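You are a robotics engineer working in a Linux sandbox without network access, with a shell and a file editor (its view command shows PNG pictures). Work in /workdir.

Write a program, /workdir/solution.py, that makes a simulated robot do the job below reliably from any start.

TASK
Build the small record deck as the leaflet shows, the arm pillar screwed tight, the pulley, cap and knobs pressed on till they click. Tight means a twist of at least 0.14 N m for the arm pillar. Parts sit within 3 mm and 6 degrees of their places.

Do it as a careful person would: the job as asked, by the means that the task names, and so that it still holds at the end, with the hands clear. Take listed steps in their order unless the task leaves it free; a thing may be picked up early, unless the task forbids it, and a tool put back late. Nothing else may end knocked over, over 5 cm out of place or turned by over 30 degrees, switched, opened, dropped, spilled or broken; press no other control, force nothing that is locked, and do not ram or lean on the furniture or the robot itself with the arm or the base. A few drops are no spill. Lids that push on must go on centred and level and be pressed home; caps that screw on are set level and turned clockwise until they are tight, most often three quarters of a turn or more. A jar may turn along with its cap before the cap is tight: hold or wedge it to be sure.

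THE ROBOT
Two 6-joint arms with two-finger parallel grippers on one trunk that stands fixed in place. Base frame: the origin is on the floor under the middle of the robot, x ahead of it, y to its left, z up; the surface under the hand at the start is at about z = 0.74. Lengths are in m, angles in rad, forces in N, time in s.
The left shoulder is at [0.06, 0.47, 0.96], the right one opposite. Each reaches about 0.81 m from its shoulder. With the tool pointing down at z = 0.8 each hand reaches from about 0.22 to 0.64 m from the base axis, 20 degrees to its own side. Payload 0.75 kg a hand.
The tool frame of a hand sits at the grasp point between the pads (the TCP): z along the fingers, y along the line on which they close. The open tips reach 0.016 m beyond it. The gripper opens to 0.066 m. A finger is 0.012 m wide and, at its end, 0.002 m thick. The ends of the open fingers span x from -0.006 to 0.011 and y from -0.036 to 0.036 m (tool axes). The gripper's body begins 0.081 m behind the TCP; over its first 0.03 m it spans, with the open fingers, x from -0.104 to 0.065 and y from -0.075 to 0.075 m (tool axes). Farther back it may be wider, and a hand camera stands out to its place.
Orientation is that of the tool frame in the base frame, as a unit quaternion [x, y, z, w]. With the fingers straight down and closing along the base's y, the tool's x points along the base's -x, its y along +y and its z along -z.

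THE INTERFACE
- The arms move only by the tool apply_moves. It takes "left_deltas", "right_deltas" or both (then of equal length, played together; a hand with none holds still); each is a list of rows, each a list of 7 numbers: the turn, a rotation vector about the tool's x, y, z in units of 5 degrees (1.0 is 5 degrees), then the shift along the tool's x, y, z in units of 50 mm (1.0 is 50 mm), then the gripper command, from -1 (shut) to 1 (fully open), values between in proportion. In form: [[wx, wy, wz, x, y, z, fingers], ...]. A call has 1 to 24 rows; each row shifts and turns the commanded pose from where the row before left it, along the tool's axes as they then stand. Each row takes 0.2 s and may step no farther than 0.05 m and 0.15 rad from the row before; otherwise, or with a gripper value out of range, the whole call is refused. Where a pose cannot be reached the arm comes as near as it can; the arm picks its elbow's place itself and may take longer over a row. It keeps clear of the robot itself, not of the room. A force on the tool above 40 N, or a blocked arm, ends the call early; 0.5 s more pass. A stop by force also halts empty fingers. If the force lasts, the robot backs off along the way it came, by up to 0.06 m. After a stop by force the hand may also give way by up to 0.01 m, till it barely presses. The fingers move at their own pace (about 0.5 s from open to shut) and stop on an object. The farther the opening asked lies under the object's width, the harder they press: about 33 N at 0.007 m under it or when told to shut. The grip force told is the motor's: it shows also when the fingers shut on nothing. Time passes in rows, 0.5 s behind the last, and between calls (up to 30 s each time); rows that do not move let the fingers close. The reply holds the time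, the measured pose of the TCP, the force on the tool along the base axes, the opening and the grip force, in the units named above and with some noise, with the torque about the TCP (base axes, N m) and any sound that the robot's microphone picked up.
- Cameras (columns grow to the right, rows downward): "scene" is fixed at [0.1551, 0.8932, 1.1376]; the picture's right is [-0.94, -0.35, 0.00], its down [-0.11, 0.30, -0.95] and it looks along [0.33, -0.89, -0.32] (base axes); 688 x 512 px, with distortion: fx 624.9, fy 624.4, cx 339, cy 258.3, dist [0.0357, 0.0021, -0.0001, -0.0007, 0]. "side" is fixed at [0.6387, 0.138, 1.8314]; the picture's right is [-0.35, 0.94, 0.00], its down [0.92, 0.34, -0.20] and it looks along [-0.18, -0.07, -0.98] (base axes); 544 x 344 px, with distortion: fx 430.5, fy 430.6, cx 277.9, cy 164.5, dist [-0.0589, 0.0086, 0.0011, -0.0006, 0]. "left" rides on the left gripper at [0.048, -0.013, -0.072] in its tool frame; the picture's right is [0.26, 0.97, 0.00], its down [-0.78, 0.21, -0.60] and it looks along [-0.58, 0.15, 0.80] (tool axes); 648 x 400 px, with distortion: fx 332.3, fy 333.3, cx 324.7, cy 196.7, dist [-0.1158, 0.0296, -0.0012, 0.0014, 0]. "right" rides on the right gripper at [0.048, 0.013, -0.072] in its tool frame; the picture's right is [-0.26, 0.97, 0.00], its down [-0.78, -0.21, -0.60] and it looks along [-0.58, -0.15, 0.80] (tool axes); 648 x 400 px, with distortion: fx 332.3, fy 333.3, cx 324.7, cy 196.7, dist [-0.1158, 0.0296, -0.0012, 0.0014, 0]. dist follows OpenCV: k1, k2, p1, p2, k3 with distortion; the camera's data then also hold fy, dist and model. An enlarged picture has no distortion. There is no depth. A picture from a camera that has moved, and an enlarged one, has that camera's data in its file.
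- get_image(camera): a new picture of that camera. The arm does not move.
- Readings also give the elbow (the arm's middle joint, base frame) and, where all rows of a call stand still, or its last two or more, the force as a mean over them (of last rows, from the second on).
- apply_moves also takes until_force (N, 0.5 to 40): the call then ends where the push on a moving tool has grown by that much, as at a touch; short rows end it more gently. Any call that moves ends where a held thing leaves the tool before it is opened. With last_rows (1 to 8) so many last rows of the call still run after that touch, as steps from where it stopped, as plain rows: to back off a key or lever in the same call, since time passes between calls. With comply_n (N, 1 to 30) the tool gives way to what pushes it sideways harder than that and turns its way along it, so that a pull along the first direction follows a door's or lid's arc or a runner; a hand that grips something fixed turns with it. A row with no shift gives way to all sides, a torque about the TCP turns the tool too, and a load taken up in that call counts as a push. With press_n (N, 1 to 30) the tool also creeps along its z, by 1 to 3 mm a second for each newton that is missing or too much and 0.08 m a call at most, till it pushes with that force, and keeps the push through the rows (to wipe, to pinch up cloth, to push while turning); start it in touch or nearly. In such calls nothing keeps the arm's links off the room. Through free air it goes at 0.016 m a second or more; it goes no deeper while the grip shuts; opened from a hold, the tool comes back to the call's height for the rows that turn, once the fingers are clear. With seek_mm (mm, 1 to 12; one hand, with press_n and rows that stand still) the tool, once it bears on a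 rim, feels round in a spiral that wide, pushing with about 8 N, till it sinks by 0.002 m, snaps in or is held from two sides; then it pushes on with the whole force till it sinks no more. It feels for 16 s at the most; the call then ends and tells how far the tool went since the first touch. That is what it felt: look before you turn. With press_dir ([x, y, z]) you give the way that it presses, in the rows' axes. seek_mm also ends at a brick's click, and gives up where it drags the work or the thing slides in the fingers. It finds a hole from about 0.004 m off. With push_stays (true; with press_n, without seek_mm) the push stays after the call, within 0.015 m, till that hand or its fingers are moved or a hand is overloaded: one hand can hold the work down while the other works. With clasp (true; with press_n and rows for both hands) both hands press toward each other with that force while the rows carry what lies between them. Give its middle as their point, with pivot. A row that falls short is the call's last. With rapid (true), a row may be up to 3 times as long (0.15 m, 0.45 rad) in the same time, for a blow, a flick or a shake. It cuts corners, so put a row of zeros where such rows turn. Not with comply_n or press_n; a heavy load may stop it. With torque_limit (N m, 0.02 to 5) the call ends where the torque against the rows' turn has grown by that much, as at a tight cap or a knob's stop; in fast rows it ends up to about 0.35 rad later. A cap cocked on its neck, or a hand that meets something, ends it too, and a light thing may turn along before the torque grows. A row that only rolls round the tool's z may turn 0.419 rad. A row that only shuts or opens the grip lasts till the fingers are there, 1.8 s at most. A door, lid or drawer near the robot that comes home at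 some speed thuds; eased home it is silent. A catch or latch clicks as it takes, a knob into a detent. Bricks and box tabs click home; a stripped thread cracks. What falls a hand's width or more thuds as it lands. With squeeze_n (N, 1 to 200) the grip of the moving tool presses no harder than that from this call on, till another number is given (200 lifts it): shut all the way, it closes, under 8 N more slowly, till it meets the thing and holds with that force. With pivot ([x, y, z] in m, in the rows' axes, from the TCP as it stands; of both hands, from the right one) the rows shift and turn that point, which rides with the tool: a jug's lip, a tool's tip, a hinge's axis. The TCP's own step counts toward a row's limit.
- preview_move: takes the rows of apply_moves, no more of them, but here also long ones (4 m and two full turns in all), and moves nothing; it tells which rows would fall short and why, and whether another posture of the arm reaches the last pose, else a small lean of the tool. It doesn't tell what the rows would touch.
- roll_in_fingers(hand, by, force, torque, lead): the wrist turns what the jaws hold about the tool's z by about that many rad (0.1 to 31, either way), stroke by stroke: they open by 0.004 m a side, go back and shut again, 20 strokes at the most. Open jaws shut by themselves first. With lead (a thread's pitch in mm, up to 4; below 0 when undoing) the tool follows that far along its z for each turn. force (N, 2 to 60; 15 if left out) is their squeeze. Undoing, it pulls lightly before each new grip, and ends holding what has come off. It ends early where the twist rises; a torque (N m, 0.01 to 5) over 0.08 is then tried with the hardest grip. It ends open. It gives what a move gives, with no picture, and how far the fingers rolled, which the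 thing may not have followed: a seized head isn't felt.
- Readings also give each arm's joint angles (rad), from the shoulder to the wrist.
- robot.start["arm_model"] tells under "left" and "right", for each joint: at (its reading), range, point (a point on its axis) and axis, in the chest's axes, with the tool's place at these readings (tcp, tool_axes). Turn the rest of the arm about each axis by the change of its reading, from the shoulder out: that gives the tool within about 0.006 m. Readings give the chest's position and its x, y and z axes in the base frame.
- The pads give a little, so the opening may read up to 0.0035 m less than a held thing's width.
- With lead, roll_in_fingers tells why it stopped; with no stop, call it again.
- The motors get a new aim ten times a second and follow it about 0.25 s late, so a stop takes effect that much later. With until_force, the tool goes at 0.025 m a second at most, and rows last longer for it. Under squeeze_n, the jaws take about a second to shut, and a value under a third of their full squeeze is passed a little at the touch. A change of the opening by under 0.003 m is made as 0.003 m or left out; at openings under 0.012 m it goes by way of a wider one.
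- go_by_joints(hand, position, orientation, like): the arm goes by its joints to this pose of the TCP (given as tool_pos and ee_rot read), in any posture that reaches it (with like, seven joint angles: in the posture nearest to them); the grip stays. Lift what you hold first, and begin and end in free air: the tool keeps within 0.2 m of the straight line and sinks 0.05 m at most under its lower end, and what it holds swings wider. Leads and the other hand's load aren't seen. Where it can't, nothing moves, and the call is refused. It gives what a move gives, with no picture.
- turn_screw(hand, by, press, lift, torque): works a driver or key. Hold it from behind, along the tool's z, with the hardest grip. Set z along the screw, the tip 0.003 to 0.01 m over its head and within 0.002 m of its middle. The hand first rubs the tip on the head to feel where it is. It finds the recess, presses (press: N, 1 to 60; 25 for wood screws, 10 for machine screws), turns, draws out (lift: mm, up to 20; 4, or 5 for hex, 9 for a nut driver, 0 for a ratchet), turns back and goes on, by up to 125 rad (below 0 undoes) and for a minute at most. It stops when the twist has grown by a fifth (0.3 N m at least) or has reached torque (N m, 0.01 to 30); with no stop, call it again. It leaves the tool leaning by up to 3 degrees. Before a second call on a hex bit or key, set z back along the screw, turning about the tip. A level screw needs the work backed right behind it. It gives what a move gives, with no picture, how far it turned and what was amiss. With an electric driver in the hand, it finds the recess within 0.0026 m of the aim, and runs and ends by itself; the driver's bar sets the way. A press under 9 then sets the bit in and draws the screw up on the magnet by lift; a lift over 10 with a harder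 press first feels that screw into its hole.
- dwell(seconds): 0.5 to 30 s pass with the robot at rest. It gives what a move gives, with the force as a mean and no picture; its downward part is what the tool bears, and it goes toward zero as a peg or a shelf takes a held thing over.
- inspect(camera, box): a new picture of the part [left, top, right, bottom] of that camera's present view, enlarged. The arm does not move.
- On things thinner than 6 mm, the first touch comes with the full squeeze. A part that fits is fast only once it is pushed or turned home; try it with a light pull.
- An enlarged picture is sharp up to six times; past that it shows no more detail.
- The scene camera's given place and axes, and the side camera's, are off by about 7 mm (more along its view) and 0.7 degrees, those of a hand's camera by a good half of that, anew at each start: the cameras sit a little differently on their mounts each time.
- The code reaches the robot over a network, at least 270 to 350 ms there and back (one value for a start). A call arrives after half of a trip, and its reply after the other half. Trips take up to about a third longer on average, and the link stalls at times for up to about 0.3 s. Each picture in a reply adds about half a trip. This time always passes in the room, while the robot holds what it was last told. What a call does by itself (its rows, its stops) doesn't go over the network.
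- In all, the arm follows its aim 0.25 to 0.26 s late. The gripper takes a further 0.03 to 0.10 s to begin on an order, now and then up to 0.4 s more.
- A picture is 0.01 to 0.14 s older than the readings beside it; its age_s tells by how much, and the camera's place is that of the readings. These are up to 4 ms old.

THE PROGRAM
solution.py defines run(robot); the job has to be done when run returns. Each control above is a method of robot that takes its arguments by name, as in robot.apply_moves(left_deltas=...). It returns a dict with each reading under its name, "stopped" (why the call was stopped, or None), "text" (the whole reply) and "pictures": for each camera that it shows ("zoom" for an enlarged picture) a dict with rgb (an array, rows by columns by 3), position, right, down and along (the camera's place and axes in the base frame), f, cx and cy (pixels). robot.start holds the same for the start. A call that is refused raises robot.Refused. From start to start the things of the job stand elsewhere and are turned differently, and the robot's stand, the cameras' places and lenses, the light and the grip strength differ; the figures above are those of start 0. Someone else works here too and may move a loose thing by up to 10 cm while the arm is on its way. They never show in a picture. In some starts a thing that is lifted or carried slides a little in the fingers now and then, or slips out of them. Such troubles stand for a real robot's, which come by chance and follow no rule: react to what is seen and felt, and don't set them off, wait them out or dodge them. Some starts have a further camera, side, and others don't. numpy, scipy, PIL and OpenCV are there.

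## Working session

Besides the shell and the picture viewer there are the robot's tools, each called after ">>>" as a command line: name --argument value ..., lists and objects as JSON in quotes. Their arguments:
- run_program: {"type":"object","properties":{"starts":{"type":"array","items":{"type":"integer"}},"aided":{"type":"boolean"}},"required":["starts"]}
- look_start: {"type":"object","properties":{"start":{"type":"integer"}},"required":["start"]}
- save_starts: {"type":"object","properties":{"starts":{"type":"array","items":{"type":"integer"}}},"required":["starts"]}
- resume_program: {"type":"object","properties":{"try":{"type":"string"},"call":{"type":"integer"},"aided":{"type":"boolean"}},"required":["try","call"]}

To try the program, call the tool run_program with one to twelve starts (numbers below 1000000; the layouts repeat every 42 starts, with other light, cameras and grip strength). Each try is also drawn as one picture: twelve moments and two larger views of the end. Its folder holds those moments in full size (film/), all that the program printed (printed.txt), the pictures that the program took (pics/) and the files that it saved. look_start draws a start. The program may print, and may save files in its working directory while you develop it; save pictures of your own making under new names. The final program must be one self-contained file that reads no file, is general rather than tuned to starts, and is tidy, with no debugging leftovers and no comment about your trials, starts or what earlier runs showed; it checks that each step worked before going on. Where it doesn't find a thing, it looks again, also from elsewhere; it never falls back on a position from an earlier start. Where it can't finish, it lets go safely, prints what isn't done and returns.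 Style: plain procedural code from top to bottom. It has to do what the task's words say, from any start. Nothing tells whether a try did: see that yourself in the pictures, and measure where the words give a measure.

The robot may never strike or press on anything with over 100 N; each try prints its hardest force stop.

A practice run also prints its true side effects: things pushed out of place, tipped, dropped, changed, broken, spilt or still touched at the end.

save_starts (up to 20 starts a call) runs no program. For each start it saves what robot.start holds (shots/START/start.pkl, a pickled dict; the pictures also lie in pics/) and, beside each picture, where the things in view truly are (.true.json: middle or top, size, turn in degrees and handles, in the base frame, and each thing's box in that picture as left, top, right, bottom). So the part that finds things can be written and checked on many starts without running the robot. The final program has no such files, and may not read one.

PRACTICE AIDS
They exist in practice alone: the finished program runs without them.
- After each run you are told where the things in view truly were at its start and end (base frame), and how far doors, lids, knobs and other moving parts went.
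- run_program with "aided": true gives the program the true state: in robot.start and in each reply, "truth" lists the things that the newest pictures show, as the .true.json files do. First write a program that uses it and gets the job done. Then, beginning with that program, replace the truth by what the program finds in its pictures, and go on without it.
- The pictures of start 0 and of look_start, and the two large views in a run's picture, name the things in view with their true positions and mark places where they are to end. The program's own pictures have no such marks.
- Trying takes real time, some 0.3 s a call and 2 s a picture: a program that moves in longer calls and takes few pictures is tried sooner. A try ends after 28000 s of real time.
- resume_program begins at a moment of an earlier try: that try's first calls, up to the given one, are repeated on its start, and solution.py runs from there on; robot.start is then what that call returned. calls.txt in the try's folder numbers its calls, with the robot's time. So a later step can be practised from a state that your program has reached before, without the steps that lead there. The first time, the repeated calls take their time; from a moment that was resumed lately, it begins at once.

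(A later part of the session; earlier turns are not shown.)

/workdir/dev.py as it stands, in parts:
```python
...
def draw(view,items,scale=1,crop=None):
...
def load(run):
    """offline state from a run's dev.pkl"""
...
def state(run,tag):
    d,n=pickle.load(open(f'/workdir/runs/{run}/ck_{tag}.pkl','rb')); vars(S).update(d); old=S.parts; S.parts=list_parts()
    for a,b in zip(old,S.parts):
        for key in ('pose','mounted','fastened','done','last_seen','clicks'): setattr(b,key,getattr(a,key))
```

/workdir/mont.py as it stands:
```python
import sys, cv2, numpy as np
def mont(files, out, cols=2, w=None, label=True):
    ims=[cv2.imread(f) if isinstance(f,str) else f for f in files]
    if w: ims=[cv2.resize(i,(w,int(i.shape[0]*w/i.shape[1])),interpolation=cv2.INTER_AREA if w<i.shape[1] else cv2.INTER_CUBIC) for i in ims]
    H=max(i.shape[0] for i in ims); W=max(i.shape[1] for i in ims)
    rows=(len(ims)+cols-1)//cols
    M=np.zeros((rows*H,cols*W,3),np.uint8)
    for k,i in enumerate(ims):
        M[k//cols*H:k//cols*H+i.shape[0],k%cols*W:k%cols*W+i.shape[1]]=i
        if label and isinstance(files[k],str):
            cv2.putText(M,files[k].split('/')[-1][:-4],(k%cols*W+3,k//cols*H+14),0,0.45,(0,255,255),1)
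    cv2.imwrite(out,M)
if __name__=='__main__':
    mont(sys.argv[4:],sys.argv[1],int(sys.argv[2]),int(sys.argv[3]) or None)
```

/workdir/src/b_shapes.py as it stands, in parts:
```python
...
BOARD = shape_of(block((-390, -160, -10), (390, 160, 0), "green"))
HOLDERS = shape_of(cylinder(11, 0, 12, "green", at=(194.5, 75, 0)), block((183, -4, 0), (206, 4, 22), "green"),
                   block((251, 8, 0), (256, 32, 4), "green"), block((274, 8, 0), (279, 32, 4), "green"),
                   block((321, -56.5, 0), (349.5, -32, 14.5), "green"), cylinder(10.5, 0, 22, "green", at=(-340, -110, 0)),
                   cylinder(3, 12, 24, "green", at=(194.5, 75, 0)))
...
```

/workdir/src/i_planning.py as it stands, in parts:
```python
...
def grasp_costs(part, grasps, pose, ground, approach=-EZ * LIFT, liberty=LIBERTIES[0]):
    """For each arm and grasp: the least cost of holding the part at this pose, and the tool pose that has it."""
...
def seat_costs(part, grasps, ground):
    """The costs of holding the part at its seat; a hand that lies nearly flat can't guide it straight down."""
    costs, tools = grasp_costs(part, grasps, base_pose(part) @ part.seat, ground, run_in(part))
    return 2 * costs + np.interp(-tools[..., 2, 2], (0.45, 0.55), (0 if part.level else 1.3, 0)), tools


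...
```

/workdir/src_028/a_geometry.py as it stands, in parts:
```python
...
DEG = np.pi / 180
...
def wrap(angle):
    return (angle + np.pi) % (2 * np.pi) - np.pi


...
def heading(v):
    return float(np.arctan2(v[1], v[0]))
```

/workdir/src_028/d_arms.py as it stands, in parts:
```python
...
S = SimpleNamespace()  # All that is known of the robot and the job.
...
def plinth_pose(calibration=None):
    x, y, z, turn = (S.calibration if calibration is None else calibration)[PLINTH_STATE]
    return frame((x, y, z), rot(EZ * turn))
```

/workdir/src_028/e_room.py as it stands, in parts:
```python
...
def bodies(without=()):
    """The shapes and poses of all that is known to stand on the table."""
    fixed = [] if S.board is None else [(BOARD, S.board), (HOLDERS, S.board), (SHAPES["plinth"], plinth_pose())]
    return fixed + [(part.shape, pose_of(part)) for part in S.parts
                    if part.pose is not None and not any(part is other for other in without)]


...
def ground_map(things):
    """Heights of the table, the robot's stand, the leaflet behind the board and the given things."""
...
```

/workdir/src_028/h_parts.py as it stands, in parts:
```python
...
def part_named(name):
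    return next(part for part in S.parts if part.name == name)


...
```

>>> run_program --starts '[13,10,20,21,22,23,24,25]' --aided true

```text
start 13: the program ran to its end; ended at 2618 s after 1387 calls; force stops 0; side effects: none; picture: runs/029_start13/film.png
truly, at the start (base frame, m): deck plinth middle [0.515, -0.049, 0.776], turned 2.0 degrees; idler wheel middle [0.307, 0.314, 0.753], turned -82.0 degrees; platter spindle middle [0.308, 0.369, 0.775], turned 90.0 degrees; deck platter middle [0.525, 0.331, 0.767], turned -16.0 degrees; record weight middle [0.57, -0.375, 0.758], turned -90.0 degrees; arm rest middle [0.43, -0.375, 0.776], turned -90.0 degrees; tone arm middle [0.513, -0.235, 0.77], turned -90.0 degrees; counterweight middle [0.427, -0.272, 0.762], turned -26.0 degrees; headshell middle [0.631, -0.364, 0.76], turned -13.0 degrees; motor pulley middle [0.54, 0.174, 0.757], turned -179.0 degrees; arm pillar middle [0.466, -0.39, 0.763], turned -76.0 degrees; pivot cap middle [0.499, -0.275, 0.757], turned 172.0 degrees; deck knob middle [0.321, 0.075, 0.758], turned 77.0 degrees; deck knob middle [0.355, -0.35, 0.758], turned 175.0 degrees; record deck parts board middle [0.475, -0.04, 0.756], turned -90.0 degrees
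truly, at the end (base frame, m): deck plinth middle [0.472, -0.068, 0.776], turned -12.0 degrees; idler wheel middle [0.418, -0.007, 0.795], turned 47.0 degrees; deck platter middle [0.449, -0.056, 0.807], turned -18.0 degrees; record weight middle [0.449, -0.055, 0.832], turned -51.0 degrees; arm rest middle [0.57, -0.109, 0.798], turned -13.0 degrees; tone arm middle [0.577, -0.072, 0.818], turned -14.0 degrees; counterweight middle [0.592, -0.011, 0.818], turned -14.0 degrees; headshell middle [0.559, -0.149, 0.814], turned -13.0 degrees; arm pillar middle [0.586, -0.036, 0.811], turned 120.0 degrees; pivot cap middle [0.586, -0.036, 0.833], turned -95.0 degrees; deck knob middle [0.342, -0.118, 0.796], turned 65.0 degrees; deck knob middle [0.51, -0.158, 0.796], turned -166.0 degrees
pivot cap: a pose is out of the arm's reach
counterweight: the plinth is not where it was
volume knob: the plinth is not where it was
counterweight: the plinth is not where it was
The record deck is built.

start 10: the program ran to its end; ended at 2351 s after 1205 calls; force stops 0; side effects: none; picture: runs/029_start10/film.png
truly, at the start (base frame, m): deck plinth middle [0.491, -0.019, 0.776], turned 2.0 degrees; idler wheel middle [0.415, 0.366, 0.751], turned -137.0 degrees; platter spindle middle [0.328, 0.243, 0.785], turned 61.0 degrees; deck platter middle [0.582, 0.3, 0.766], turned 67.0 degrees; record weight middle [0.57, -0.375, 0.758], turned -90.0 degrees; arm rest middle [0.43, -0.375, 0.776], turned -90.0 degrees; tone arm middle [0.513, -0.235, 0.77], turned -90.0 degrees; counterweight middle [0.519, -0.347, 0.762], turned 126.0 degrees; headshell middle [0.458, -0.362, 0.76], turned -177.0 degrees; motor pulley middle [0.307, 0.023, 0.747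], turned 90.0 degrees; arm pillar middle [0.388, -0.364, 0.763], turned 61.0 degrees; pivot cap middle [0.617, -0.331, 0.757], turned -80.0 degrees; deck knob middle [0.297, -0.339, 0.751], turned 83.0 degrees; deck knob middle [0.36, -0.257, 0.758], turned 150.0 degrees; record deck parts board middle [0.475, -0.04, 0.756], turned -90.0 degrees
truly, at the end (base frame, m): deck plinth middle [0.458, -0.02, 0.776], turned -9.0 degrees; idler wheel middle [0.401, 0.039, 0.795], turned 62.0 degrees; platter spindle middle [0.435, -0.008, 0.799], turned -20.0 degrees; deck platter middle [0.435, -0.007, 0.807], turned 18.0 degrees; record weight middle [0.434, -0.008, 0.832], turned -51.0 degrees; arm rest middle [0.558, -0.056, 0.798], turned -10.0 degrees; tone arm middle [0.564, -0.019, 0.818], turned -10.0 degrees; counterweight middle [0.575, 0.042, 0.818], turned -10.0 degrees; headshell middle [0.55, -0.096, 0.814], turned -10.0 degrees; arm pillar middle [0.57, 0.018, 0.811], turned 105.0 degrees; pivot cap middle [0.57, 0.018, 0.833], turned -20.0 degrees; deck knob middle [0.33, -0.075, 0.796], turned -116.0 degrees; deck knob middle [0.5, -0.108, 0.796], turned 161.0 degrees
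arm rest: it did not go on
The record deck is built.

start 20: the program ran to its end; ended at 1526 s after 818 calls; force stops 0; side effects: none; picture: runs/029_start20/film.png
truly, at the start (base frame, m): deck plinth middle [0.465, -0.04, 0.776], turned -90.0 degrees; idler wheel middle [0.388, 0.264, 0.756], turned -172.0 degrees; platter spindle middle [0.466, 0.347, 0.785], turned -76.0 degrees; deck platter middle [0.515, 0.225, 0.767], turned -90.0 degrees; record weight middle [0.412, -0.308, 0.758], turned -174.0 degrees; arm rest middle [0.43, -0.375, 0.776], turned -90.0 degrees; tone arm middle [0.513, -0.235, 0.77], turned -90.0 degrees; counterweight middle [0.523, -0.326, 0.762], turned 125.0 degrees; headshell middle [0.34, -0.341, 0.76], turned -38.0 degrees; motor pulley middle [0.308, 0.058, 0.747], turned -50.0 degrees; arm pillar middle [0.373, -0.384, 0.763], turned -2.0 degrees; pivot cap middle [0.546, -0.286, 0.757], turned 83.0 degrees; deck knob middle [0.408, -0.243, 0.758], turned 176.0 degrees; deck knob middle [0.331, -0.254, 0.758], turned 89.0 degrees; record deck parts board middle [0.475, -0.04, 0.756], turned -90.0 degrees
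truly, at the end (base frame, m): deck plinth middle [0.46, -0.044, 0.776], turned -93.0 degrees; idler wheel middle [0.512, 0.019, 0.795], turned -124.0 degrees; platter spindle middle [0.47, -0.02, 0.799], turned -157.0 degrees; deck platter middle [0.469, -0.02, 0.807], turned -113.0 degrees; record weight middle [0.47, -0.02, 0.832], turned -107.0 degrees; arm rest middle [0.435, -0.148, 0.798], turned -92.0 degrees; tone arm middle [0.473, -0.15, 0.818], turned -92.0 degrees; counterweight middle [0.535, -0.153, 0.818], turned -92.0 degrees; headshell middle [0.395, -0.148, 0.814], turned -93.0 degrees; arm pillar middle [0.51, -0.152, 0.811], turned -80.0 degrees; pivot cap middle [0.51, -0.152, 0.833], turned 101.0 degrees; deck knob middle [0.378, -0.096, 0.796], turned -166.0 degrees; deck knob middle [0.392, 0.076, 0.796], turned 176.0 degrees
arm pillar: the arm was stopped
The record deck is built.

start 21: the program ran to its end; ended at 2259 s after 1088 calls; force stops 0; side effects: none; picture: runs/029_start21/film.png
truly, at the start (base frame, m): deck plinth middle [0.465, -0.14, 0.776], turned -90.0 degrees; idler wheel middle [0.352, 0.09, 0.756], turned 51.0 degrees; platter spindle middle [0.365, 0.195, 0.785], turned -90.0 degrees; deck platter middle [0.513, 0.223, 0.767], turned 80.0 degrees; record weight middle [0.623, -0.467, 0.758], turned 71.0 degrees; arm rest middle [0.43, -0.475, 0.776], turned -90.0 degrees; tone arm middle [0.513, -0.335, 0.77], turned -90.0 degrees; counterweight middle [0.519, -0.475, 0.762], turned -7.0 degrees; headshell middle [0.458, -0.429, 0.76], turned 175.0 degrees; motor pulley middle [0.328, -0.154, 0.757], turned 1.0 degrees; arm pillar middle [0.559, -0.41, 0.763], turned 50.0 degrees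; pivot cap middle [0.402, -0.357, 0.757], turned 138.0 degrees; deck knob middle [0.303, -0.304, 0.752], turned 48.0 degrees; deck knob middle [0.337, -0.399, 0.758], turned -154.0 degrees; record deck parts board middle [0.475, -0.14, 0.756], turned -90.0 degrees
truly, at the end (base frame, m): deck plinth middle [0.463, -0.141, 0.776], turned -91.0 degrees; idler wheel middle [0.513, -0.076, 0.795], turned 11.0 degrees; platter spindle middle [0.472, -0.117, 0.799], turned -59.0 degrees; deck platter middle [0.472, -0.117, 0.807], turned 99.0 degrees; record weight middle [0.472, -0.117, 0.832], turned 151.0 degrees; arm rest middle [0.441, -0.246, 0.798], turned -91.0 degrees; tone arm middle [0.479, -0.246, 0.818], turned -92.0 degrees; counterweight middle [0.541, -0.248, 0.818], turned -91.0 degrees; headshell middle [0.401, -0.244, 0.814], turned -92.0 degrees; arm pillar middle [0.516, -0.247, 0.811], turned -110.0 degrees; pivot cap middle [0.516, -0.247, 0.833], turned 146.0 degrees; deck knob middle [0.39, -0.023, 0.796], turned 143.0 degrees; deck knob middle [0.382, -0.196, 0.796], turned -125.0 degrees
headshell: it did not go on
The record deck is built.

start 22: the program ran to its end; ended at 1849 s after 907 calls; force stops 0; side effects: none; picture: runs/029_start22/film.png
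truly, at the start (base frame, m): deck plinth middle [0.474, 0.004, 0.776], turned 0.0 degrees; idler wheel middle [0.305, 0.291, 0.753], turned 175.0 degrees; platter spindle middle [0.364, 0.387, 0.785], turned 99.0 degrees; deck platter middle [0.515, 0.353, 0.767], turned 9.0 degrees; record weight middle [0.389, -0.325, 0.758], turned 172.0 degrees; arm rest middle [0.43, -0.325, 0.776], turned -90.0 degrees; tone arm middle [0.513, -0.185, 0.77], turned -90.0 degrees; counterweight middle [0.53, -0.257, 0.762], turned -116.0 degrees; headshell middle [0.403, -0.209, 0.76], turned 166.0 degrees; motor pulley middle [0.343, 0.154, 0.757], turned 66.0 degrees; arm pillar middle [0.495, -0.325, 0.774], turned -90.0 degrees; pivot cap middle [0.548, -0.329, 0.757], turned -133.0 degrees; deck knob middle [0.32, -0.184, 0.758], turned -154.0 degrees; deck knob middle [0.441, -0.227, 0.758], turned -86.0 degrees; record deck parts board middle [0.475, 0.01, 0.756], turned -90.0 degrees
truly, at the end (base frame, m): deck plinth middle [0.469, 0.012, 0.776], turned 4.0 degrees; idler wheel middle [0.401, 0.056, 0.795], turned 138.0 degrees; platter spindle middle [0.444, 0.018, 0.799], turned 22.0 degrees; deck platter middle [0.444, 0.018, 0.807], turned -29.0 degrees; record weight middle [0.444, 0.018, 0.832], turned -94.0 degrees; arm rest middle [0.576, -0.002, 0.798], turned -176.0 degrees; tone arm middle [0.573, 0.036, 0.818], turned 4.0 degrees; counterweight middle [0.569, 0.098, 0.818], turned -176.0 degrees; headshell middle [0.578, -0.042, 0.814], turned 5.0 degrees; motor pulley middle [0.393, 0.029, 0.795], turned 68.0 degrees; arm pillar middle [0.571, 0.073, 0.811], turned -27.0 degrees; pivot cap middle [0.571, 0.073, 0.833], turned -70.0 degrees;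 deck knob middle [0.357, -0.07, 0.796], turned -151.0 degrees; deck knob middle [0.53, -0.064, 0.796], turned -123.0 degrees
The record deck is built.

start 23: the program ran to its end; ended at 1604 s after 848 calls; force stops 0; side effects: none; picture: runs/029_start23/film.png
truly, at the start (base frame, m): deck plinth middle [0.489, -0.145, 0.776], turned -15.0 degrees; idler wheel middle [0.312, 0.098, 0.755], turned -69.0 degrees; platter spindle middle [0.306, 0.224, 0.775], turned 128.0 degrees; deck platter middle [0.54, 0.222, 0.767], turned 49.0 degrees; record weight middle [0.6, -0.475, 0.758], turned -33.0 degrees; arm rest middle [0.43, -0.475, 0.776], turned -90.0 degrees; tone arm middle [0.513, -0.335, 0.77], turned -90.0 degrees; counterweight middle [0.338, -0.45, 0.762], turned -11.0 degrees; headshell middle [0.413, -0.413, 0.76], turned 134.0 degrees; motor pulley middle [0.338, 0.048, 0.757], turned -156.0 degrees; arm pillar middle [0.387, -0.481, 0.763], turned -27.0 degrees; pivot cap middle [0.319, -0.354, 0.757], turned -106.0 degrees; deck knob middle [0.373, -0.54, 0.753], turned -149.0 degrees; deck knob middle [0.506, -0.442, 0.758], turned 156.0 degrees; record deck parts board middle [0.475, -0.14, 0.756], turned -90.0 degrees
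truly, at the end (base frame, m): deck plinth middle [0.486, -0.149, 0.776], turned -17.0 degrees; idler wheel middle [0.438, -0.084, 0.795], turned -179.0 degrees; platter spindle middle [0.465, -0.134, 0.799], turned -28.0 degrees; deck platter middle [0.465, -0.134, 0.807], turned -48.0 degrees; record weight middle [0.465, -0.134, 0.832], turned 10.0 degrees; arm rest middle [0.58, -0.199, 0.798], turned -17.0 degrees; tone arm middle [0.592, -0.163, 0.818], turned -18.0 degrees; counterweight middle [0.611, -0.103, 0.818], turned 163.0 degrees; headshell middle [0.568, -0.237, 0.814], turned -18.0 degrees; motor pulley middle [0.42, -0.106, 0.795], turned -171.0 degrees; arm pillar middle [0.603, -0.128, 0.811], turned 168.0 degrees; pivot cap middle [0.603, -0.128, 0.833], turned 177.0 degrees; deck knob middle [0.352, -0.187, 0.796], turned -15.0 degrees; deck knob middle [0.516, -0.242, 0.796], turned 179.0 degrees
The record deck is built.

start 24: the program ran to its end; ended at 1776 s after 867 calls; force stops 0; side effects: none; picture: runs/029_start24/film.png
truly, at the start (base frame, m): deck plinth middle [0.464, -0.034, 0.776], turned -168.0 degrees; idler wheel middle [0.359, 0.188, 0.753], turned 163.0 degrees; platter spindle middle [0.38, 0.337, 0.775], turned 134.0 degrees; deck platter middle [0.557, 0.254, 0.767], turned 110.0 degrees; record weight middle [0.603, -0.398, 0.758], turned -162.0 degrees; arm rest middle [0.468, -0.41, 0.776], turned -91.0 degrees; tone arm middle [0.554, -0.272, 0.77], turned -91.0 degrees; counterweight middle [0.571, -0.334, 0.762], turned 95.0 degrees; headshell middle [0.519, -0.413, 0.76], turned 39.0 degrees; motor pulley middle [0.416, 0.122, 0.757], turned -91.0 degrees; arm pillar middle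 [0.666, -0.361, 0.763], turned -117.0 degrees; pivot cap middle [0.648, -0.316, 0.757], turned -25.0 degrees; deck knob middle [0.366, -0.229, 0.758], turned -129.0 degrees; deck knob middle [0.38, -0.404, 0.758], turned 144.0 degrees; record deck parts board middle [0.521, -0.076, 0.756], turned -91.0 degrees
truly, at the end (base frame, m): deck plinth middle [0.465, -0.035, 0.776], turned -168.0 degrees; idler wheel middle [0.539, -0.068, 0.795], turned -84.0 degrees; deck platter middle [0.491, -0.038, 0.807], turned 62.0 degrees; record weight middle [0.491, -0.037, 0.832], turned -130.0 degrees; arm rest middle [0.358, -0.038, 0.798], turned 12.0 degrees; tone arm middle [0.367, -0.075, 0.818], turned -168.0 degrees; counterweight middle [0.379, -0.136, 0.818], turned -168.0 degrees; headshell middle [0.351, 0.002, 0.814], turned -169.0 degrees; motor pulley middle [0.543, -0.04, 0.795], turned -156.0 degrees; arm pillar middle [0.374, -0.111, 0.811], turned -88.0 degrees; pivot cap middle [0.374, -0.111, 0.833], turned 19.0 degrees; deck knob middle [0.563, 0.063, 0.796], turned -147.0 degrees; deck knob middle [0.393, 0.031, 0.796], turned -103.0 degrees
The record deck is built.

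start 25: the program ran to its end; ended at 2319 s after 941 calls; force stops 0; side effects: none; picture: runs/029_start25/film.png
truly, at the start (base frame, m): deck plinth middle [0.548, 0.015, 0.776], turned 67.0 degrees; idler wheel middle [0.456, 0.278, 0.756], turned -26.0 degrees; platter spindle middle [0.388, 0.335, 0.785], turned -49.0 degrees; deck platter middle [0.587, 0.295, 0.767], turned -96.0 degrees; record weight middle [0.644, -0.242, 0.758], turned -90.0 degrees; arm rest middle [0.442, -0.318, 0.776], turned -95.0 degrees; tone arm middle [0.537, -0.186, 0.77], turned -95.0 degrees; counterweight middle [0.576, -0.232, 0.762], turned 169.0 degrees; headshell middle [0.576, -0.325, 0.76], turned -11.0 degrees; motor pulley middle [0.449, 0.221, 0.757], turned 179.0 degrees; arm pillar middle [0.491, -0.291, 0.763], turned -103.0 degrees; pivot cap middle [0.375, -0.289, 0.757], turned 29.0 degrees; deck knob middle [0.507, -0.337, 0.758], turned -69.0 degrees; deck knob middle [0.382, -0.213, 0.758], turned 140.0 degrees; record deck parts board middle [0.515, 0.011, 0.756], turned -95.0 degrees
truly, at the end (base frame, m): deck plinth middle [0.548, 0.015, 0.776], turned 67.0 degrees; idler wheel middle [0.478, -0.027, 0.795], turned -98.0 degrees; platter spindle middle [0.388, 0.335, 0.785], turned -49.0 degrees; deck platter middle [0.587, 0.295, 0.767], turned -96.0 degrees; record weight middle [0.644, -0.242, 0.758], turned -90.0 degrees; arm rest middle [0.442, -0.318, 0.776], turned -95.0 degrees; tone arm middle [0.536, -0.186, 0.77], turned -95.0 degrees; counterweight middle [0.576, -0.232, 0.762], turned 169.0 degrees; headshell middle [0.576, -0.325, 0.76], turned -11.0 degrees; motor pulley middle [0.499, -0.047,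 0.795], turned -158.0 degrees; arm pillar middle [0.489, -0.291, 0.763], turned 170.0 degrees; pivot cap middle [0.375, -0.289, 0.757], turned 29.0 degrees; deck knob middle [0.507, -0.337, 0.758], turned -69.0 degrees; deck knob middle [0.382, -0.213, 0.758], turned 140.0 degrees
spindle: no hand can bring it to its place
spindle: no hand can bring it to its place
spindle: no hand can bring it to its place
spindle: no hand can bring it to its place
spindle: no hand can bring it to its place
spindle: it cannot be found
spindle: it cannot be found
spindle: it cannot be found
spindle: it cannot be found
spindle: it cannot be found
spindle: it cannot be found
Not done: spindle is not in its place; platter is not in its place; arm rest is not in its place; arm pillar is not in its place; tone arm is not in its place; pivot cap is not in its place; headshell is not in its place; counterweight is not in its place; record weight is not in its place; speed knob is not in its place; volume knob is not in its place
```

```bash
cd /workdir; W=150 ./lg 029_start25 2spindle 3platter 'plinth merit' | head -30; cat > exp/p25.py <<'E'
from dev import *
state('029_start25','2spindle')
p=part_named('spindle'); print(p.pose, plinth_pose())
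ground=ground_map(bodies([p]))
tilt=lambda T: np.degrees(np.arccos(-T[...,2,2]))
c,t=seat_costs(p,p.grasps,ground); print('seat',[(n,g,round(tilt(t[n,g])),round(c[n,g],2)) for n,g in np.argwhere(np.isfinite(c))])
c,t=grasp_costs(p,p.grasps,p.pose,ground); print('pick',[(n,g,round(tilt(t[n,g])),round(c[n,g],2)) for n,g in np.argwhere(np.isfinite(c))])
print([round(np.degrees(np.arccos(-T[2,2]))) for T in p.grasps.poses])
E
./py exp/p25.py | sed 's/np.int64//g; s/np.float64//g' | cut -c1-1500
```

```text
171 CHECKPOINT 2spindle 171
176 #75 examine spindle merit 0.18 edge 0.27 n 357 at [361.7 343.19 776.63] axis [-0.05 -0.03 1.] 
186 #79 examine spindle merit 0.11 edge 0.22 n 544 at [679.96 110.2 802.6] axis [0.9 -0.44 0.05] 
202 #85 examine spindle merit 0.21 edge 0.31 n 525 at [659.8 10.56 802.97] axis [0.42 0.91 -0.06] 
262 #113 examine spindle merit 0.36 edge 0.48 n 630 at [751.57 -128.55 760.6] axis [-0.07 1. 0.01] 
342 #151 examine spindle merit 0.27 edge 0.29 n 663 at [744.46 -158.99 765.15] axis [0.23 -0.97 -0.13] 
342 #152 SETBACK plinth spindle: no hand can bring it to its place
366 #164 board plinth [1.26 1.84 0.55 0. 0. -0.45]
370 #165 examine spindle merit 0.34 edge 0.44 n 612 at [751.45 -124.21 760.83] axis [-0. -1. -0.04] 
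382 #170 examine spindle merit 0.27 edge 0.39 n 696 at [747.81 -143.25 765.91] axis [0.08 1. -0.02] 
408 #181 examine spindle merit 0.28 edge 0.40 n 626 at [753.75 -148.83 762.92] axis [-0.49 0.76 0.42] 
468 #209 examine spindle merit 0.27 edge 0.44 n 527 at [392.28 330.06 779.76] axis [0.01 -0.02 1.] 
550 #248 examine spindle merit 0.22 edge 0.30 n 538 at [762.8 164.1 763.58] axis [-0.7 0.48 0.53] 
550 #249 SETBACK plinth spindle: no hand can bring it to its place
573 #261 board plinth [-1.62 -1.1 -0.61 0. 0. -0.53]
577 #262 examine spindle merit 0.31 edge 0.36 n 377 at [759.32 -122.17 757.58] axis [-0.05 1. 0.05] 
589 #267 examine spindle merit 0.30 edge 0.37 n 619 at [741.52 -146.08 762.57] axis [-0.04 -1. -0.] 
618 #279 examine spindle merit 0.26 edge 0.36 n 498 at [767.88 -69.26 754.96] axis [-0.66 0.74 0.12] 
678 #306 examine spindle merit 0.29 edge 0.43 n 594 at [762.83 -134.21 753.19] axis [-0.01 -1. -0.03] 
760 #345 examine spindle merit 0.27 edge 0.39 n 504 at [575.17 -190.1 768.] axis [0.99 -0.1 0.08] 
760 #346 SETBACK plinth spindle: no hand can bring it to its place
784 #358 board plinth [-1.74 0.55 0.06 0. 0. -0.2]
788 #359 examine spindle merit 0.29 edge 0.38 n 460 at [763.74 -145.75 754.81] axis [0.22 -0.97 -0.07] 
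788 #360 SETBACK plinth spindle: no hand can bring it to its place
812 #372 board plinth [1.95 -1.05 -0.84 0. 0. -0.31]
816 #373 examine spindle merit 0.29 edge 0.40 n 414 at [762.37 -118.68 754.91] axis [-0.12 0.99 0.08] 
816 #374 SETBACK plinth spindle: no hand can bring it to its place
836 #384 board plinth [0.73 0.54 0.01 0. 0. 0.04]
840 #385 examine spindle 
840 #386 SETBACK plinth spindle: it cannot be found
[[ 1.    -0.001  0.002  0.383]
 [ 0.001  1.    -0.016  0.362]
 [-0.002  0.016  1.     0.74 ]
 [ 0.     0.     0.     1.   ]] [[ 0.391 -0.92   0.     0.551]
 [ 0.92   0.391  0.     0.013]
 [ 0.     0.     1.     0.789]
 [ 0.     0.     0.     1.   ]]
seat [((0), (46), 54, (0.32)), ((0), (47), 54, (0.28)), ((0), (49), 48, (0.31)), ((0), (50), 48, (0.22)), ((0), (52), 45, (0.3)), ((0), (53), 45, (0.2)), ((0), (55), 42, (0.3)), ((0), (56), 42, (0.19)), ((0), (58), 38, (0.25)), ((0), (59), 38, (0.14)), ((0), (61), 32, (0.22)), ((0), (62), 32, (0.1)), ((0), (64), 25, (0.36)), ((0), (65), 25, (0.24)), ((0), (82), 25, (0.4)), ((0), (83), 25, (0.33)), ((0), (85), 32, (0.26)), ((0), (86), 32, (0.21)), ((0), (88), 38, (0.24)), ((0), (89), 38, (0.2)), ((0), (91), 42, (0.25)), ((0), (92), 42, (0.22)), ((0), (93), 45, (0.6)), ((0), (94), 45, (0.24)), ((0), (95), 45, (0.23)), ((0), (96), 48, (0.57)), ((0), (97), 48, (0.24)), ((0), (98), 48, (0.24)), ((0), (101), 54, (1.53)), ((1), (46), 54, (1.55)), ((1), (47), 54, (1.19)), ((1), (49), 48, (0.51)), ((1), (50), 48, (0.23)), ((1), (52), 45, (0.29)), ((1), (53), 45, (0.2)), ((1), (55), 42, (0.28)), ((1), (56), 42, (0.17)), ((1), (58), 38, (0.25)), ((1), (59), 38, (0.14)), ((1), (61), 32, (0.19)), ((1), (62), 32, (0.08)), ((1), (64), 25, (0.24)), ((1), (65), 25, (0.14)), ((1), (82), 25, (0.3)), ((1), (83), 25, (0.26)), ((1), (85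), 32, (0.23)), ((1), (86), 32, (0.18)), ((1), (88), 38, (0.24)), ((1), (89), 38, (0.2)), ((1), (91), 42, (0.23)), ((1), (92), 42, (0.21)), ((1), (93), 45, (0.58)), ((1), (94), 45, (0.23)), ((1), (95), 45, (0.22)), ((1), (96), 48, (0.99)), ((1), (97), 48, (0.46)), ((1), (98), 48, (0.25)), ((1), (101), 54, (1.52))]
pick [((0), (42), 66, (0.21)), ((0), (43), 66, (0.21)), ((0), (44), 66, (0.21)), ((0), (45), 53, (0.15)), ((0), (46), 53, (0.15)), ((0), (47), 53, (0.15)), ((0), (48), 47, (0.13)), ((0), (49), 47, (0.13)), ((0), (50), 47, (0.13)), ((0), (51), 44, (0.12)), ((0), (52), 44, (0.12)), ((0), (53), 44, (0.12)), ((0), (54), 41, (0.11)), ((0), (55), 41, (0.11)), ((0), (56), 41, (0.11)), ((0), (57), 37, (0.1)), ((0), (58), 37, (0.1)), ((0), (59), 37, (0.1)), ((0), (60), 31, (0.08)), ((0), (61), 31, (0.08)), ((0), (62), 31, (0.08)), ((0), (63), 24, (0.06)), ((0), (64), 24, (0.06)), ((0), (65), 24, (0.06)), ((0), (66), 17, (0.05)), ((0), (67), 17, (0.05)), ((0), (68), 17, (0.05)), ((0), (69), 9, (0.03)), ((0), (70), 9, (0.03)), ((0), (71), 9, (0.03)), ((0), (72), 1, (0.0)), ((0), (73), 1, (0.0)), ((0), (74), 1, (0.0)), ((0), (75), 10, (0.0)), ((0), (76), 10, (0.0)), ((0), (77), 10, (0.0)), ((0), (78), 18, (0.01)), ((0), (79), 18, (0.01)), ((0), (80), 18, (0.01)), ((0), (81), 25, (0.02)), ((0), (82), 25, (0.02)), ((0), (83), 25, (0.02)), ((0), (84), 32, (0.04)), ((0), (85), 32, (0.04)), ((0), (86), 32, (0.04)), ((0), (87), 38, (0.05)), ((0), (88), 38, (0.05)), ((0), (89), 38, (0.05)), ((0), (90), 42, (0.07)), ((0), (91), 42, (0.07)), ((0), (92), 42, (0.07)), ((0), (93), 44, (0.08)), ((0), (94), 44, (0.08)), ((0), (95), 44, (0.08)), ((0), (96), 47, (0.09)), ((0), (97), 47, (0.09)), ((0), (98), 47, (0.09)), ((0), (99), 53, (0.1)), ((0), (100), 53, (0.1)), ((0), (101), 53, (0.1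))]
[180, 180, 180, 170, 170, 170, 162, 162, 162, 155, 155, 155, 148, 148, 148, 142, 142, 142, 138, 138, 138, 135, 135, 135, 132, 132, 132, 126, 126, 126, 115, 115, 115, 102, 102, 102, 90, 90, 90, 78, 78, 78, 65, 65, 65, 54, 54, 54, 48, 48, 48, 45, 45, 45, 42, 42, 42, 38, 38, 38, 32, 32, 32, 25, 25, 25, 18, 18, 18, 10, 10, 10, 0, 0, 0, 10, 10, 10, 18, 18, 18, 25, 25, 25, 32, 32, 32, 38, 38, 38, 42, 42, 42, 45, 45, 45, 48, 48, 48, 54, 54, 54, 65, 65, 65, 78, 78, 78, 90, 90, 90, 102, 102, 102, 115, 115, 115, 126, 126, 126, 132, 132, 132, 135, 135, 135, 138, 138, 138, 142, 142, 142, 148, 148, 148, 155, 155, 155, 162, 162, 162, 170, 170, 170]
```

View /workdir/runs/029_start25/film.png

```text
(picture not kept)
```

```bash
cd /workdir && grep found runs/029_start25/log.txt | cut -c1-300; python3 mont.py tmp/m.png 4 480 runs/029_start25/n/075_*.jpg runs/029_start25/n/209_*.jpg runs/029_start25/n/113_*.jpg runs/029_start25/n/079_*.jpg; cat src/j_*.py
```

```text
  79  458 #2 found plinth  ['pull 0.52', 'idle 0.80', 'spin 0.28', 'plat 0.69', 'rest 0.36', 'pill 0.43', 'arm 0.24', 'cap 0.29', 'head 0.57', 'coun 0.35', 'weig 0.76', 'knob 0.24', 'knob 0.22']
 840 2786 #386 SETBACK plinth  spindle: it cannot be found
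 860 2810 #397 SETBACK plinth  spindle: it cannot be found
 880 2835 #408 SETBACK plinth  spindle: it cannot be found
 900 2861 #419 SETBACK plinth  spindle: it cannot be found
 920 2886 #430 SETBACK plinth  spindle: it cannot be found
 940 2912 #441 SETBACK plinth  spindle: it cannot be found


# ---------------------------------------------------------------- finding the parts
# Colours are judged against the board's green, as ranges of log(red / green), log(blue / green) and log(brightness).

COLOURS = {
    "black": ((0.04, 0.22), (0.03, 0.22), (-3, -0.35)), "brass": ((0.12, 0.36), (-0.7, -0.13), (-1.2, 1)),
    "cream": ((0.11, 0.22), (-0.11, 0.02), (-0.45, 0.9)), "metal": ((0.05, 0.18), (0.07, 0.28), (-1.4, 1)),
    "orange": ((0.48, 1.2), (-0.9, -0.17), (-1.2, 0.7)), "red": ((0.42, 1.3), (-0.05, 0.25), (-1.6, 0.3)),
    "cork": ((0.28, 0.45), (-0.3, -0.1), (-0.6, 0.5)), "hole": ((-0.1, 1.2), (-0.9, 0.3), (-3, -0.75))}
COLOUR_SOFTNESS = (0.035, 0.04, 0.15)
SEARCH_STEP = 2 * MM
FAIR_MERIT, GOOD_MERIT, CLEAR_MERIT = 0.24, 0.37, 0.48


def learn_green(views):
    """Notes how the board looks in each hand's camera."""
    board = carry(S.board, np.mgrid[-380:381:10, -150:151:10, 0:1].reshape(3, -1).T * MM)
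    for arm in S.arms:
        seen = np.vstack([sample(view.levels[0], project(view, board[shown(view, board)])[0])
                          for view in views if view.arm is arm])
        greenness = np.log((seen[:, 1] + 12) ** 2 / (seen[:, 0] + 12) / (seen[:, 2] + 12))
        arm.green = np.median(seen[greenness > np.percentile(greenness, 50)], axis=0)


def colour_map(view, colour):
    """How well each pixel of the half-size picture matches the colour, from 0 to 1."""
    if colour not in view.cache:
        red, green, blue = cv2.split(np.log((level(view, 1) + np.float32(12)) / (view.arm.green + 12)))
        tints = (red - green, blue - green, (red + green + blue) / 3)
        miss = sum(((tint - np.clip(tint, *span)) / soft) ** 2
                   for tint, span, soft in zip(tints, COLOURS[colour], COLOUR_SOFTNESS))
        view.cache[colour] = np.exp(-0.5 * miss).astype(np.float16)
    return view.cache[colour]


def colour_charts(views, colours):
    """Maps of where the views agree on each colour with edges nearby, at three heights over the ground."""
    points = carry(S.board, np.moveaxis(np.mgrid[-600:600:3, -240:240:3, 0:1][..., 0], 0, -1) * MM)
    points[..., 2] = height_at(fixed_ground(), points)
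    raised = points + EZ * np.array([9, 20, 33]).reshape(3, 1, 1, 1) * MM
    charts, total = {colour: np.zeros(raised.shape[:3]) for colour in colours}, np.full(raised.shape[:3], 0.1)
    for view in views:
        distance = np.linalg.norm(raised - view.pose[:3, 3], axis=3)
        seen = distance < 0.45
        seen[seen] = shown(view, raised[seen])
        column, row = np.round(project(view, raised[seen])[0] / 2).astype(int).T
        weight = (0.25 / np.maximum(distance[seen], 0.2)) ** 3
        busy = np.minimum(0.15 + 2.5 * cv2.GaussianBlur(edge_maps(view, 1).astype(np.float32).max(0), (0, 0), 2), 1)[row, column]
        total[seen] += weight
        for colour in colours:
            charts[colour][seen] += weight * busy * colour_map(view, colour)[row, column]
    return {colour: chart / total for colour, chart in charts.items()}, points


def likely_places(part, charts, points):
    """The places where a patch of the part's colour and size stands out, the clearest first."""
    size = (0.65 if part.colour == "red" else 0.5) * part.core.bound / (3 * MM)
    standing_out = np.max([cv2.GaussianBlur(chart, (0, 0), size) - 0.8 * cv2.GaussianBlur(chart, (0, 0), 2.5 * size)
                           for chart in charts[part.colour]], axis=0)
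    peaks = (standing_out >= cv2.dilate(standing_out, np.ones((9, 9)))) & (standing_out > 0.12 * standing_out.max())
    return points[peaks][np.argsort(-standing_out[peaks])]


def visible_patches(shape, T, view):
    """The pixels and colours of the sample points on those faces of the shape that the view shows."""
    points, normals, colours = shape.patches
    eye = carry(inv(T), view.pose[:3, 3])
    seen = np.flatnonzero((unit(eye - points) * normals).sum(1) > 0.25)
    seen = seen[~hidden(shape.solids, points[seen], eye) & shown(view, carry(T, points[seen]))]
    return project(view, carry(T, points[seen]))[0], colours[seen]


def lookup(maps, layers, pixels):
    spots = np.clip(np.round(pixels).astype(int), 0, np.array(maps.shape[:0:-1]) - 1)
    return maps[layers, spots[..., 1], spots[..., 0]].astype(np.float32)


def colour_matches(shape, T, view, offsets):
    """How well each visible patch has its colour, for each of these offsets in the picture."""
    pixels, colours = visible_patches(shape, T, view)
    matches = np.zeros((len(offsets), len(pixels)))
    for colour in set(colours):
        matches[:, colours == colour] = lookup(colour_map(view, colour)[None], 0, (pixels[colours == colour] + offsets[:, None]) / 2)
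    return np.where(colours == "metal", 0.65 + 0.25 * matches, matches)  # Bare metal mirrors whatever is near.


def merit(edges, colours):
    return edges * (0.25 + 0.75 * colours)


def orientations(part, place):
    """The ways in which the part may lie at this place: level, tipped over the board's edge, as it is thought to lie
    or, near where it was lost, leaning on something."""
    level_ways = [R for stance in part.stances for R in headings(part, stance, 60 if part.name == "arm" else 18)]
    local, tipped = carry(inv(S.board), place), []
    for axis, half in ((EX, 0.39), (EY, 0.16)):
        if abs(abs(local @ axis) - half) < 0.022 and part.radius < 0.05:
            tipped += [(np.cross(EZ, S.board[:3, :3] @ axis * np.sign(local @ axis)), R) for R in level_ways[:19]]
    if part.pose is None and part.last_seen is not None and norm((place - part.last_seen)[:2]) < 0.1:
        tipped = [(hinge, R) for hinge in (EX, EY, -EX, -EY) for R in level_ways]
    turns = level_ways + [rot(hinge * tilt * DEG) @ R for hinge, R in tipped for tilt in (18, 38)]
    return turns if part.pose is None else turns + [part.pose[:3, :3]]


def pose_guesses(part, views, place, reach, ground):
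    """For each orientation, the best pose of the part on the ground within reach of the place; the best first."""
    steps = np.arange(-reach, reach + 1e-6, SEARCH_STEP)
    shifts, guesses = np.array([(x, y, 0) for x in steps for y in steps]), []
    for R in orientations(part, place):
        T = frame((place - R @ part.core.centre) * (1, 1, 0), R)
        corners = carry(T, part.shape.corners)
        shifts[:, 2] = (height_at(ground, corners + shifts[:, None]) - corners[:, 2]).max(1)
        rise = EZ * np.median(shifts[:, 2])
        T, edges, colours = shifted(T, rise), [], []
        for view in views:
            _, pixels, normals, depth = visible_edges(part.shape, T, view, 3)
            if len(pixels) < 8:
                continue
            core = carry(T, part.core.centre)
            offsets = project(view, core + shifts - rise)[0] - project(view, core)[0]
            n = int(np.clip(np.round(np.log2(0.7 * SEARCH_STEP * view.f / np.median(depth))), 0, 4))
            every = len(pixels) // 60 + 1
            ways = np.round(np.arctan2(normals[::every, 1], normals[::every, 0]) / (np.pi / 8)).astype(int) % 8
            edges.append(lookup(edge_maps(view, n), ways, (pixels[::every] + offsets[:, None]) / 2 ** n + 1))
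            colours.append(colour_matches(part.shape, T, view, offsets))
        if edges:
            edges, colours = np.hstack(edges), np.hstack(colours)
            scores = merit(edges.sum(1) / (edges.shape[1] + 10), colours.sum(1) / (colours.shape[1] + 1))
            guesses.append((scores.max(), shifted(T, shifts[scores.argmax()] - rise)))
    return sorted(guesses, key=lambda guess: -guess[0])


def judge(part, pose, views):
    """The merit of a pose by its edges and the colours inside them; each view may be off by a millimetre or two.
    It is marked down if a whole piece of the shape is not to be seen."""
    fits = [fit_pose(part.shape, pose, [view], stiffness(1.5 * MM, 0.01), np.array([1.3, 0.8, 0.5]) * MM) for view in views]
    colours = np.hstack([colour_matches(part.shape, fit.pose, view, np.zeros((1, 2))) for fit, view in zip(fits, views)])
    counts = np.array([min(fit.count, 120) for fit in fits])
    edges = np.exp(counts @ np.log([fit.score + 0.01 for fit in fits]) / (counts.sum() + 1e-9))
    pieces, matches = np.hstack([np.zeros((2, 0))] + [
        (term.edges[:, 12], best_matches(term, 0 * term.size, 0.8 * MM)[1]) for fit in fits for term in fit.terms])
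    weakest = min((matches[pieces == n].mean() for n in set(pieces) - {-1} if (pieces == n).mean() > 0.12), default=1)
    edges *= np.interp(weakest, (0.12, 0.35), (0.55, 1)) * counts.sum() / (counts.sum() + 10)
    return merit(edges, colours.sum() / (colours.size + 1))


def about(T, point, prior):
    """A prior on the twist of a point of the thing, restated for the twist of the thing's frame."""
    lever = np.eye(6)
    lever[:3, 3:] = np.cross(T[:3, :3] @ point, np.eye(3))
    return lever.T @ prior @ lever


def refine(part, views, guess):
    prior = about(guess, part.middle, stiffness((4 * MM, 4 * MM, 2 * MM), (0.12, 0.12, 0.2)))
    widths = np.array([4, 2.5, 2, 1.3, 1][0 if part.radius > 0.05 else 2:]) * MM
    turns = (0, -7 * DEG, 7 * DEG) if 0.025 < part.radius < 0.05 and abs(guess[2, 2]) < 0.9 else (0,)
    starts = [turned_about(guess, carry(guess, part.core.centre), turn) for turn in turns]
    fit = max((fit_pose(part.shape, T, views, prior, widths, guess) for T in starts), key=lambda fit: fit.score)
    fit.merit = judge(part, fit.pose, views) * (0.9 if fit.pose[2, 2] < -0.7 and not part.two_faced else 1)
    return fit


def views_of(place, radius, views, things):
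    """The nearest views that show the place, with only those blockers that may hide something within the radius."""
    found = []
    for view in sorted(views, key=lambda view: norm(view.pose[:3, 3] - place)):
        eye, near = view.pose[:3, 3], []
        for shape, T in view.blockers + things:
            offsets = carry(T, [solid.centre for solid in shape.solids]) - eye
            along = np.clip(offsets @ unit(place - eye), 0, norm(place - eye))
            aside = np.linalg.norm(offsets - np.outer(along, unit(place - eye)), axis=1) - radius * along / norm(place - eye)
            solids = [solid for solid, gap in zip(shape.solids, aside) if gap < solid.bound]
            near += [(SimpleNamespace(solids=solids), T)] if solids else []
        view = SimpleNamespace(**{**vars(view), "blockers": near})
        if len(found) < 5 and shown(view, place + EZ * np.array([[0.012], [0.02]])).any():
            found.append(view)
    return found


def search_part(part, views, places, reach, lift=0.0):
    """The best fit of the part near any of these places, on or this much above the ground; None if no view shows them."""
    ground, things = fixed_ground() + lift, bodies([part])[2:]
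    sights = [views_of(place, part.radius * 1.5 + reach + 0.02, views, things) for place in places]
    guesses = [(score - 0.02 * rank, T, own) for place, own in zip(places, sights)
               for rank, (score, T) in enumerate(pose_guesses(part, own[:3], place, reach, ground)[:5])]
    fits = [refine(part, own, T) for _, T, own in sorted(guesses, key=lambda guess: -guess[0])[:10]]
    return max(fits, key=lambda fit: fit.merit, default=None)


def ruled_out(part, place):
    """Whether another part is known to lie at this place, or a look from near has not shown this one there."""
    others = [(carry(pose_of(other), other.core.centre), 0.85 * other.core.bound) for other in S.parts
              if other is not part and other.pose is not None and not (other.name == "platter" and other.mounted)]
    return any(norm((middle - place)[:2]) < radius for middle, radius in others + [(spot, 0.015) for spot in part.not_at])


def find_parts(views):
    """Looks in these views for all parts whose place isn't known: clear fits at likely places count first, then
    clear fits elsewhere, then faint ones."""
    missing = sorted([part for part in S.parts if part.pose is None], key=lambda part: -part.radius)
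    charts, points = colour_charts([facing(view, bodies()[2:]) for view in views], {part.colour for part in missing})
    for least, counts, reach in ((GOOD_MERIT, [6], 14), (GOOD_MERIT, [6, 16, 28], 14), (GOOD_MERIT, [6], 30), (0.17, [8], 14)):
        for part in missing:
            places = [place for place in likely_places(part, charts, points) if not ruled_out(part, place)]
            for first, last in zip([0] + counts, counts):
                if part.pose is None and places[first:last]:
                    fit = search_part(part, views, places[first:last], reach * MM + 0.1 * part.core.bound)
                    if fit and fit.merit > least:
                        part.pose = fit.pose
                        part.fit = fit
```

View /workdir/tmp/m.png

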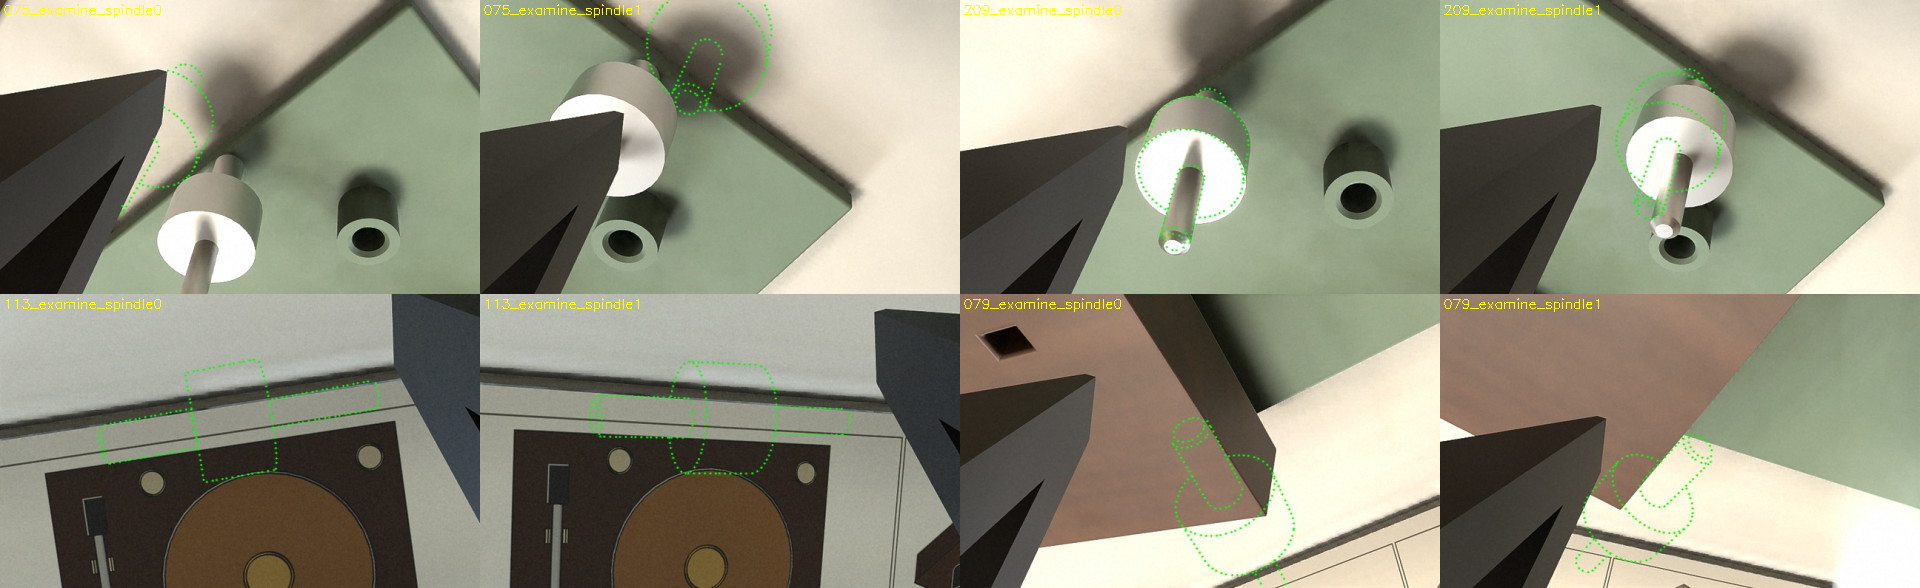

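```bash
cd /workdir && cat > exp/bd1.py <<'E'
from dev import *
for run in sys.argv[1:]:
    d,views=load(run); S.board=d['board']
    th={}
    for c in pickle.load(open(f'/workdir/runs/{run}/calls.pkl','rb'))[:80]:
        for t in c[2].get('truth') or []: th.setdefault(t['name'],t)
    B=[t for t in th.values() if 'board' in t['name']]; P=th['deck plinth']
    print(run,'board est',S.board[:3,3],heading(S.board[:3,0])/DEG,'true',[(b['centre'],b['yaw']) for b in B],'plinth off',(plinth_pose()[:2,3]-P['centre'][:2])*1000, wrap(heading(plinth_pose()[:3,0])-P['yaw']*DEG)/DEG)
    print('  green',[d.get('green')])
    if run.endswith('25'):
        for i,v in enumerate(views[:24:2]):
            cv2.imwrite(f'tmp/h{i:02d}.png',draw(v,[(BOARD,S.board),(HOLDERS,S.board)]))
E
./py exp/bd1.py 029_start2[0-5] 029_start20 029_start21 029_start22 029_start23 029_start24 029_start25 2>&1 | tail -14; ./py exp/bd1.py 029_start20 029_start21 029_start22 029_start23 029_start24 029_start25 | grep -v green;  python3 mont.py tmp/m.png 4 480 tmp/h[01][0-9].png
```

```text
Traceback (most recent call last):
  File "/workdir/exp/bd1.py", line 3, in <module>
    d,views=load(run); S.board=d['board']
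            ~~~~^^^^^
  File "/workdir/dev.py", line 30, in load
    d=pickle.load(open(f'/workdir/runs/{run}/dev.pkl','rb'))
                  ~~~~^^^^^^^^^^^^^^^^^^^^^^^^^^^^^^^^^^^^^
FileNotFoundError: [Errno 2] No such file or directory: '/workdir/runs/029_start2[0-5]/dev.pkl'
029_start20 board est [ 0.471 -0.038  0.752] -89.6098033103753 true [([0.475, -0.04, 0.756], -90.0)] plinth off [-5.51   1.013] 0.27539330097233744
029_start21 board est [ 0.481 -0.143  0.752] -90.11543831710932 true [([0.475, -0.14, 0.756], -90.0)] plinth off [ 4.285 -3.924] -0.16908423348472884
029_start22 board est [0.475 0.007 0.751] -90.52102778146275 true [([0.475, 0.01, 0.756], -90.0)] plinth off [ 0.49  -4.058] -1.0878204728507634
029_start23 board est [ 0.471 -0.14   0.751] -90.09505253812078 true [([0.475, -0.14, 0.756], -90.0)] plinth off [-4.098  0.578] -0.5236752165096142
029_start24 board est [ 0.522 -0.075  0.752] -91.49812578097989 true [([0.521, -0.076, 0.756], -91.0)] plinth off [0.816 1.074] -0.3003599243718347
029_start25 board est [0.6   0.005 0.75 ] -90.87382387902862 true [([0.515, 0.011, 0.756], -95.0)] plinth off [ 1.58  -1.668] 0.06521563506537986
```

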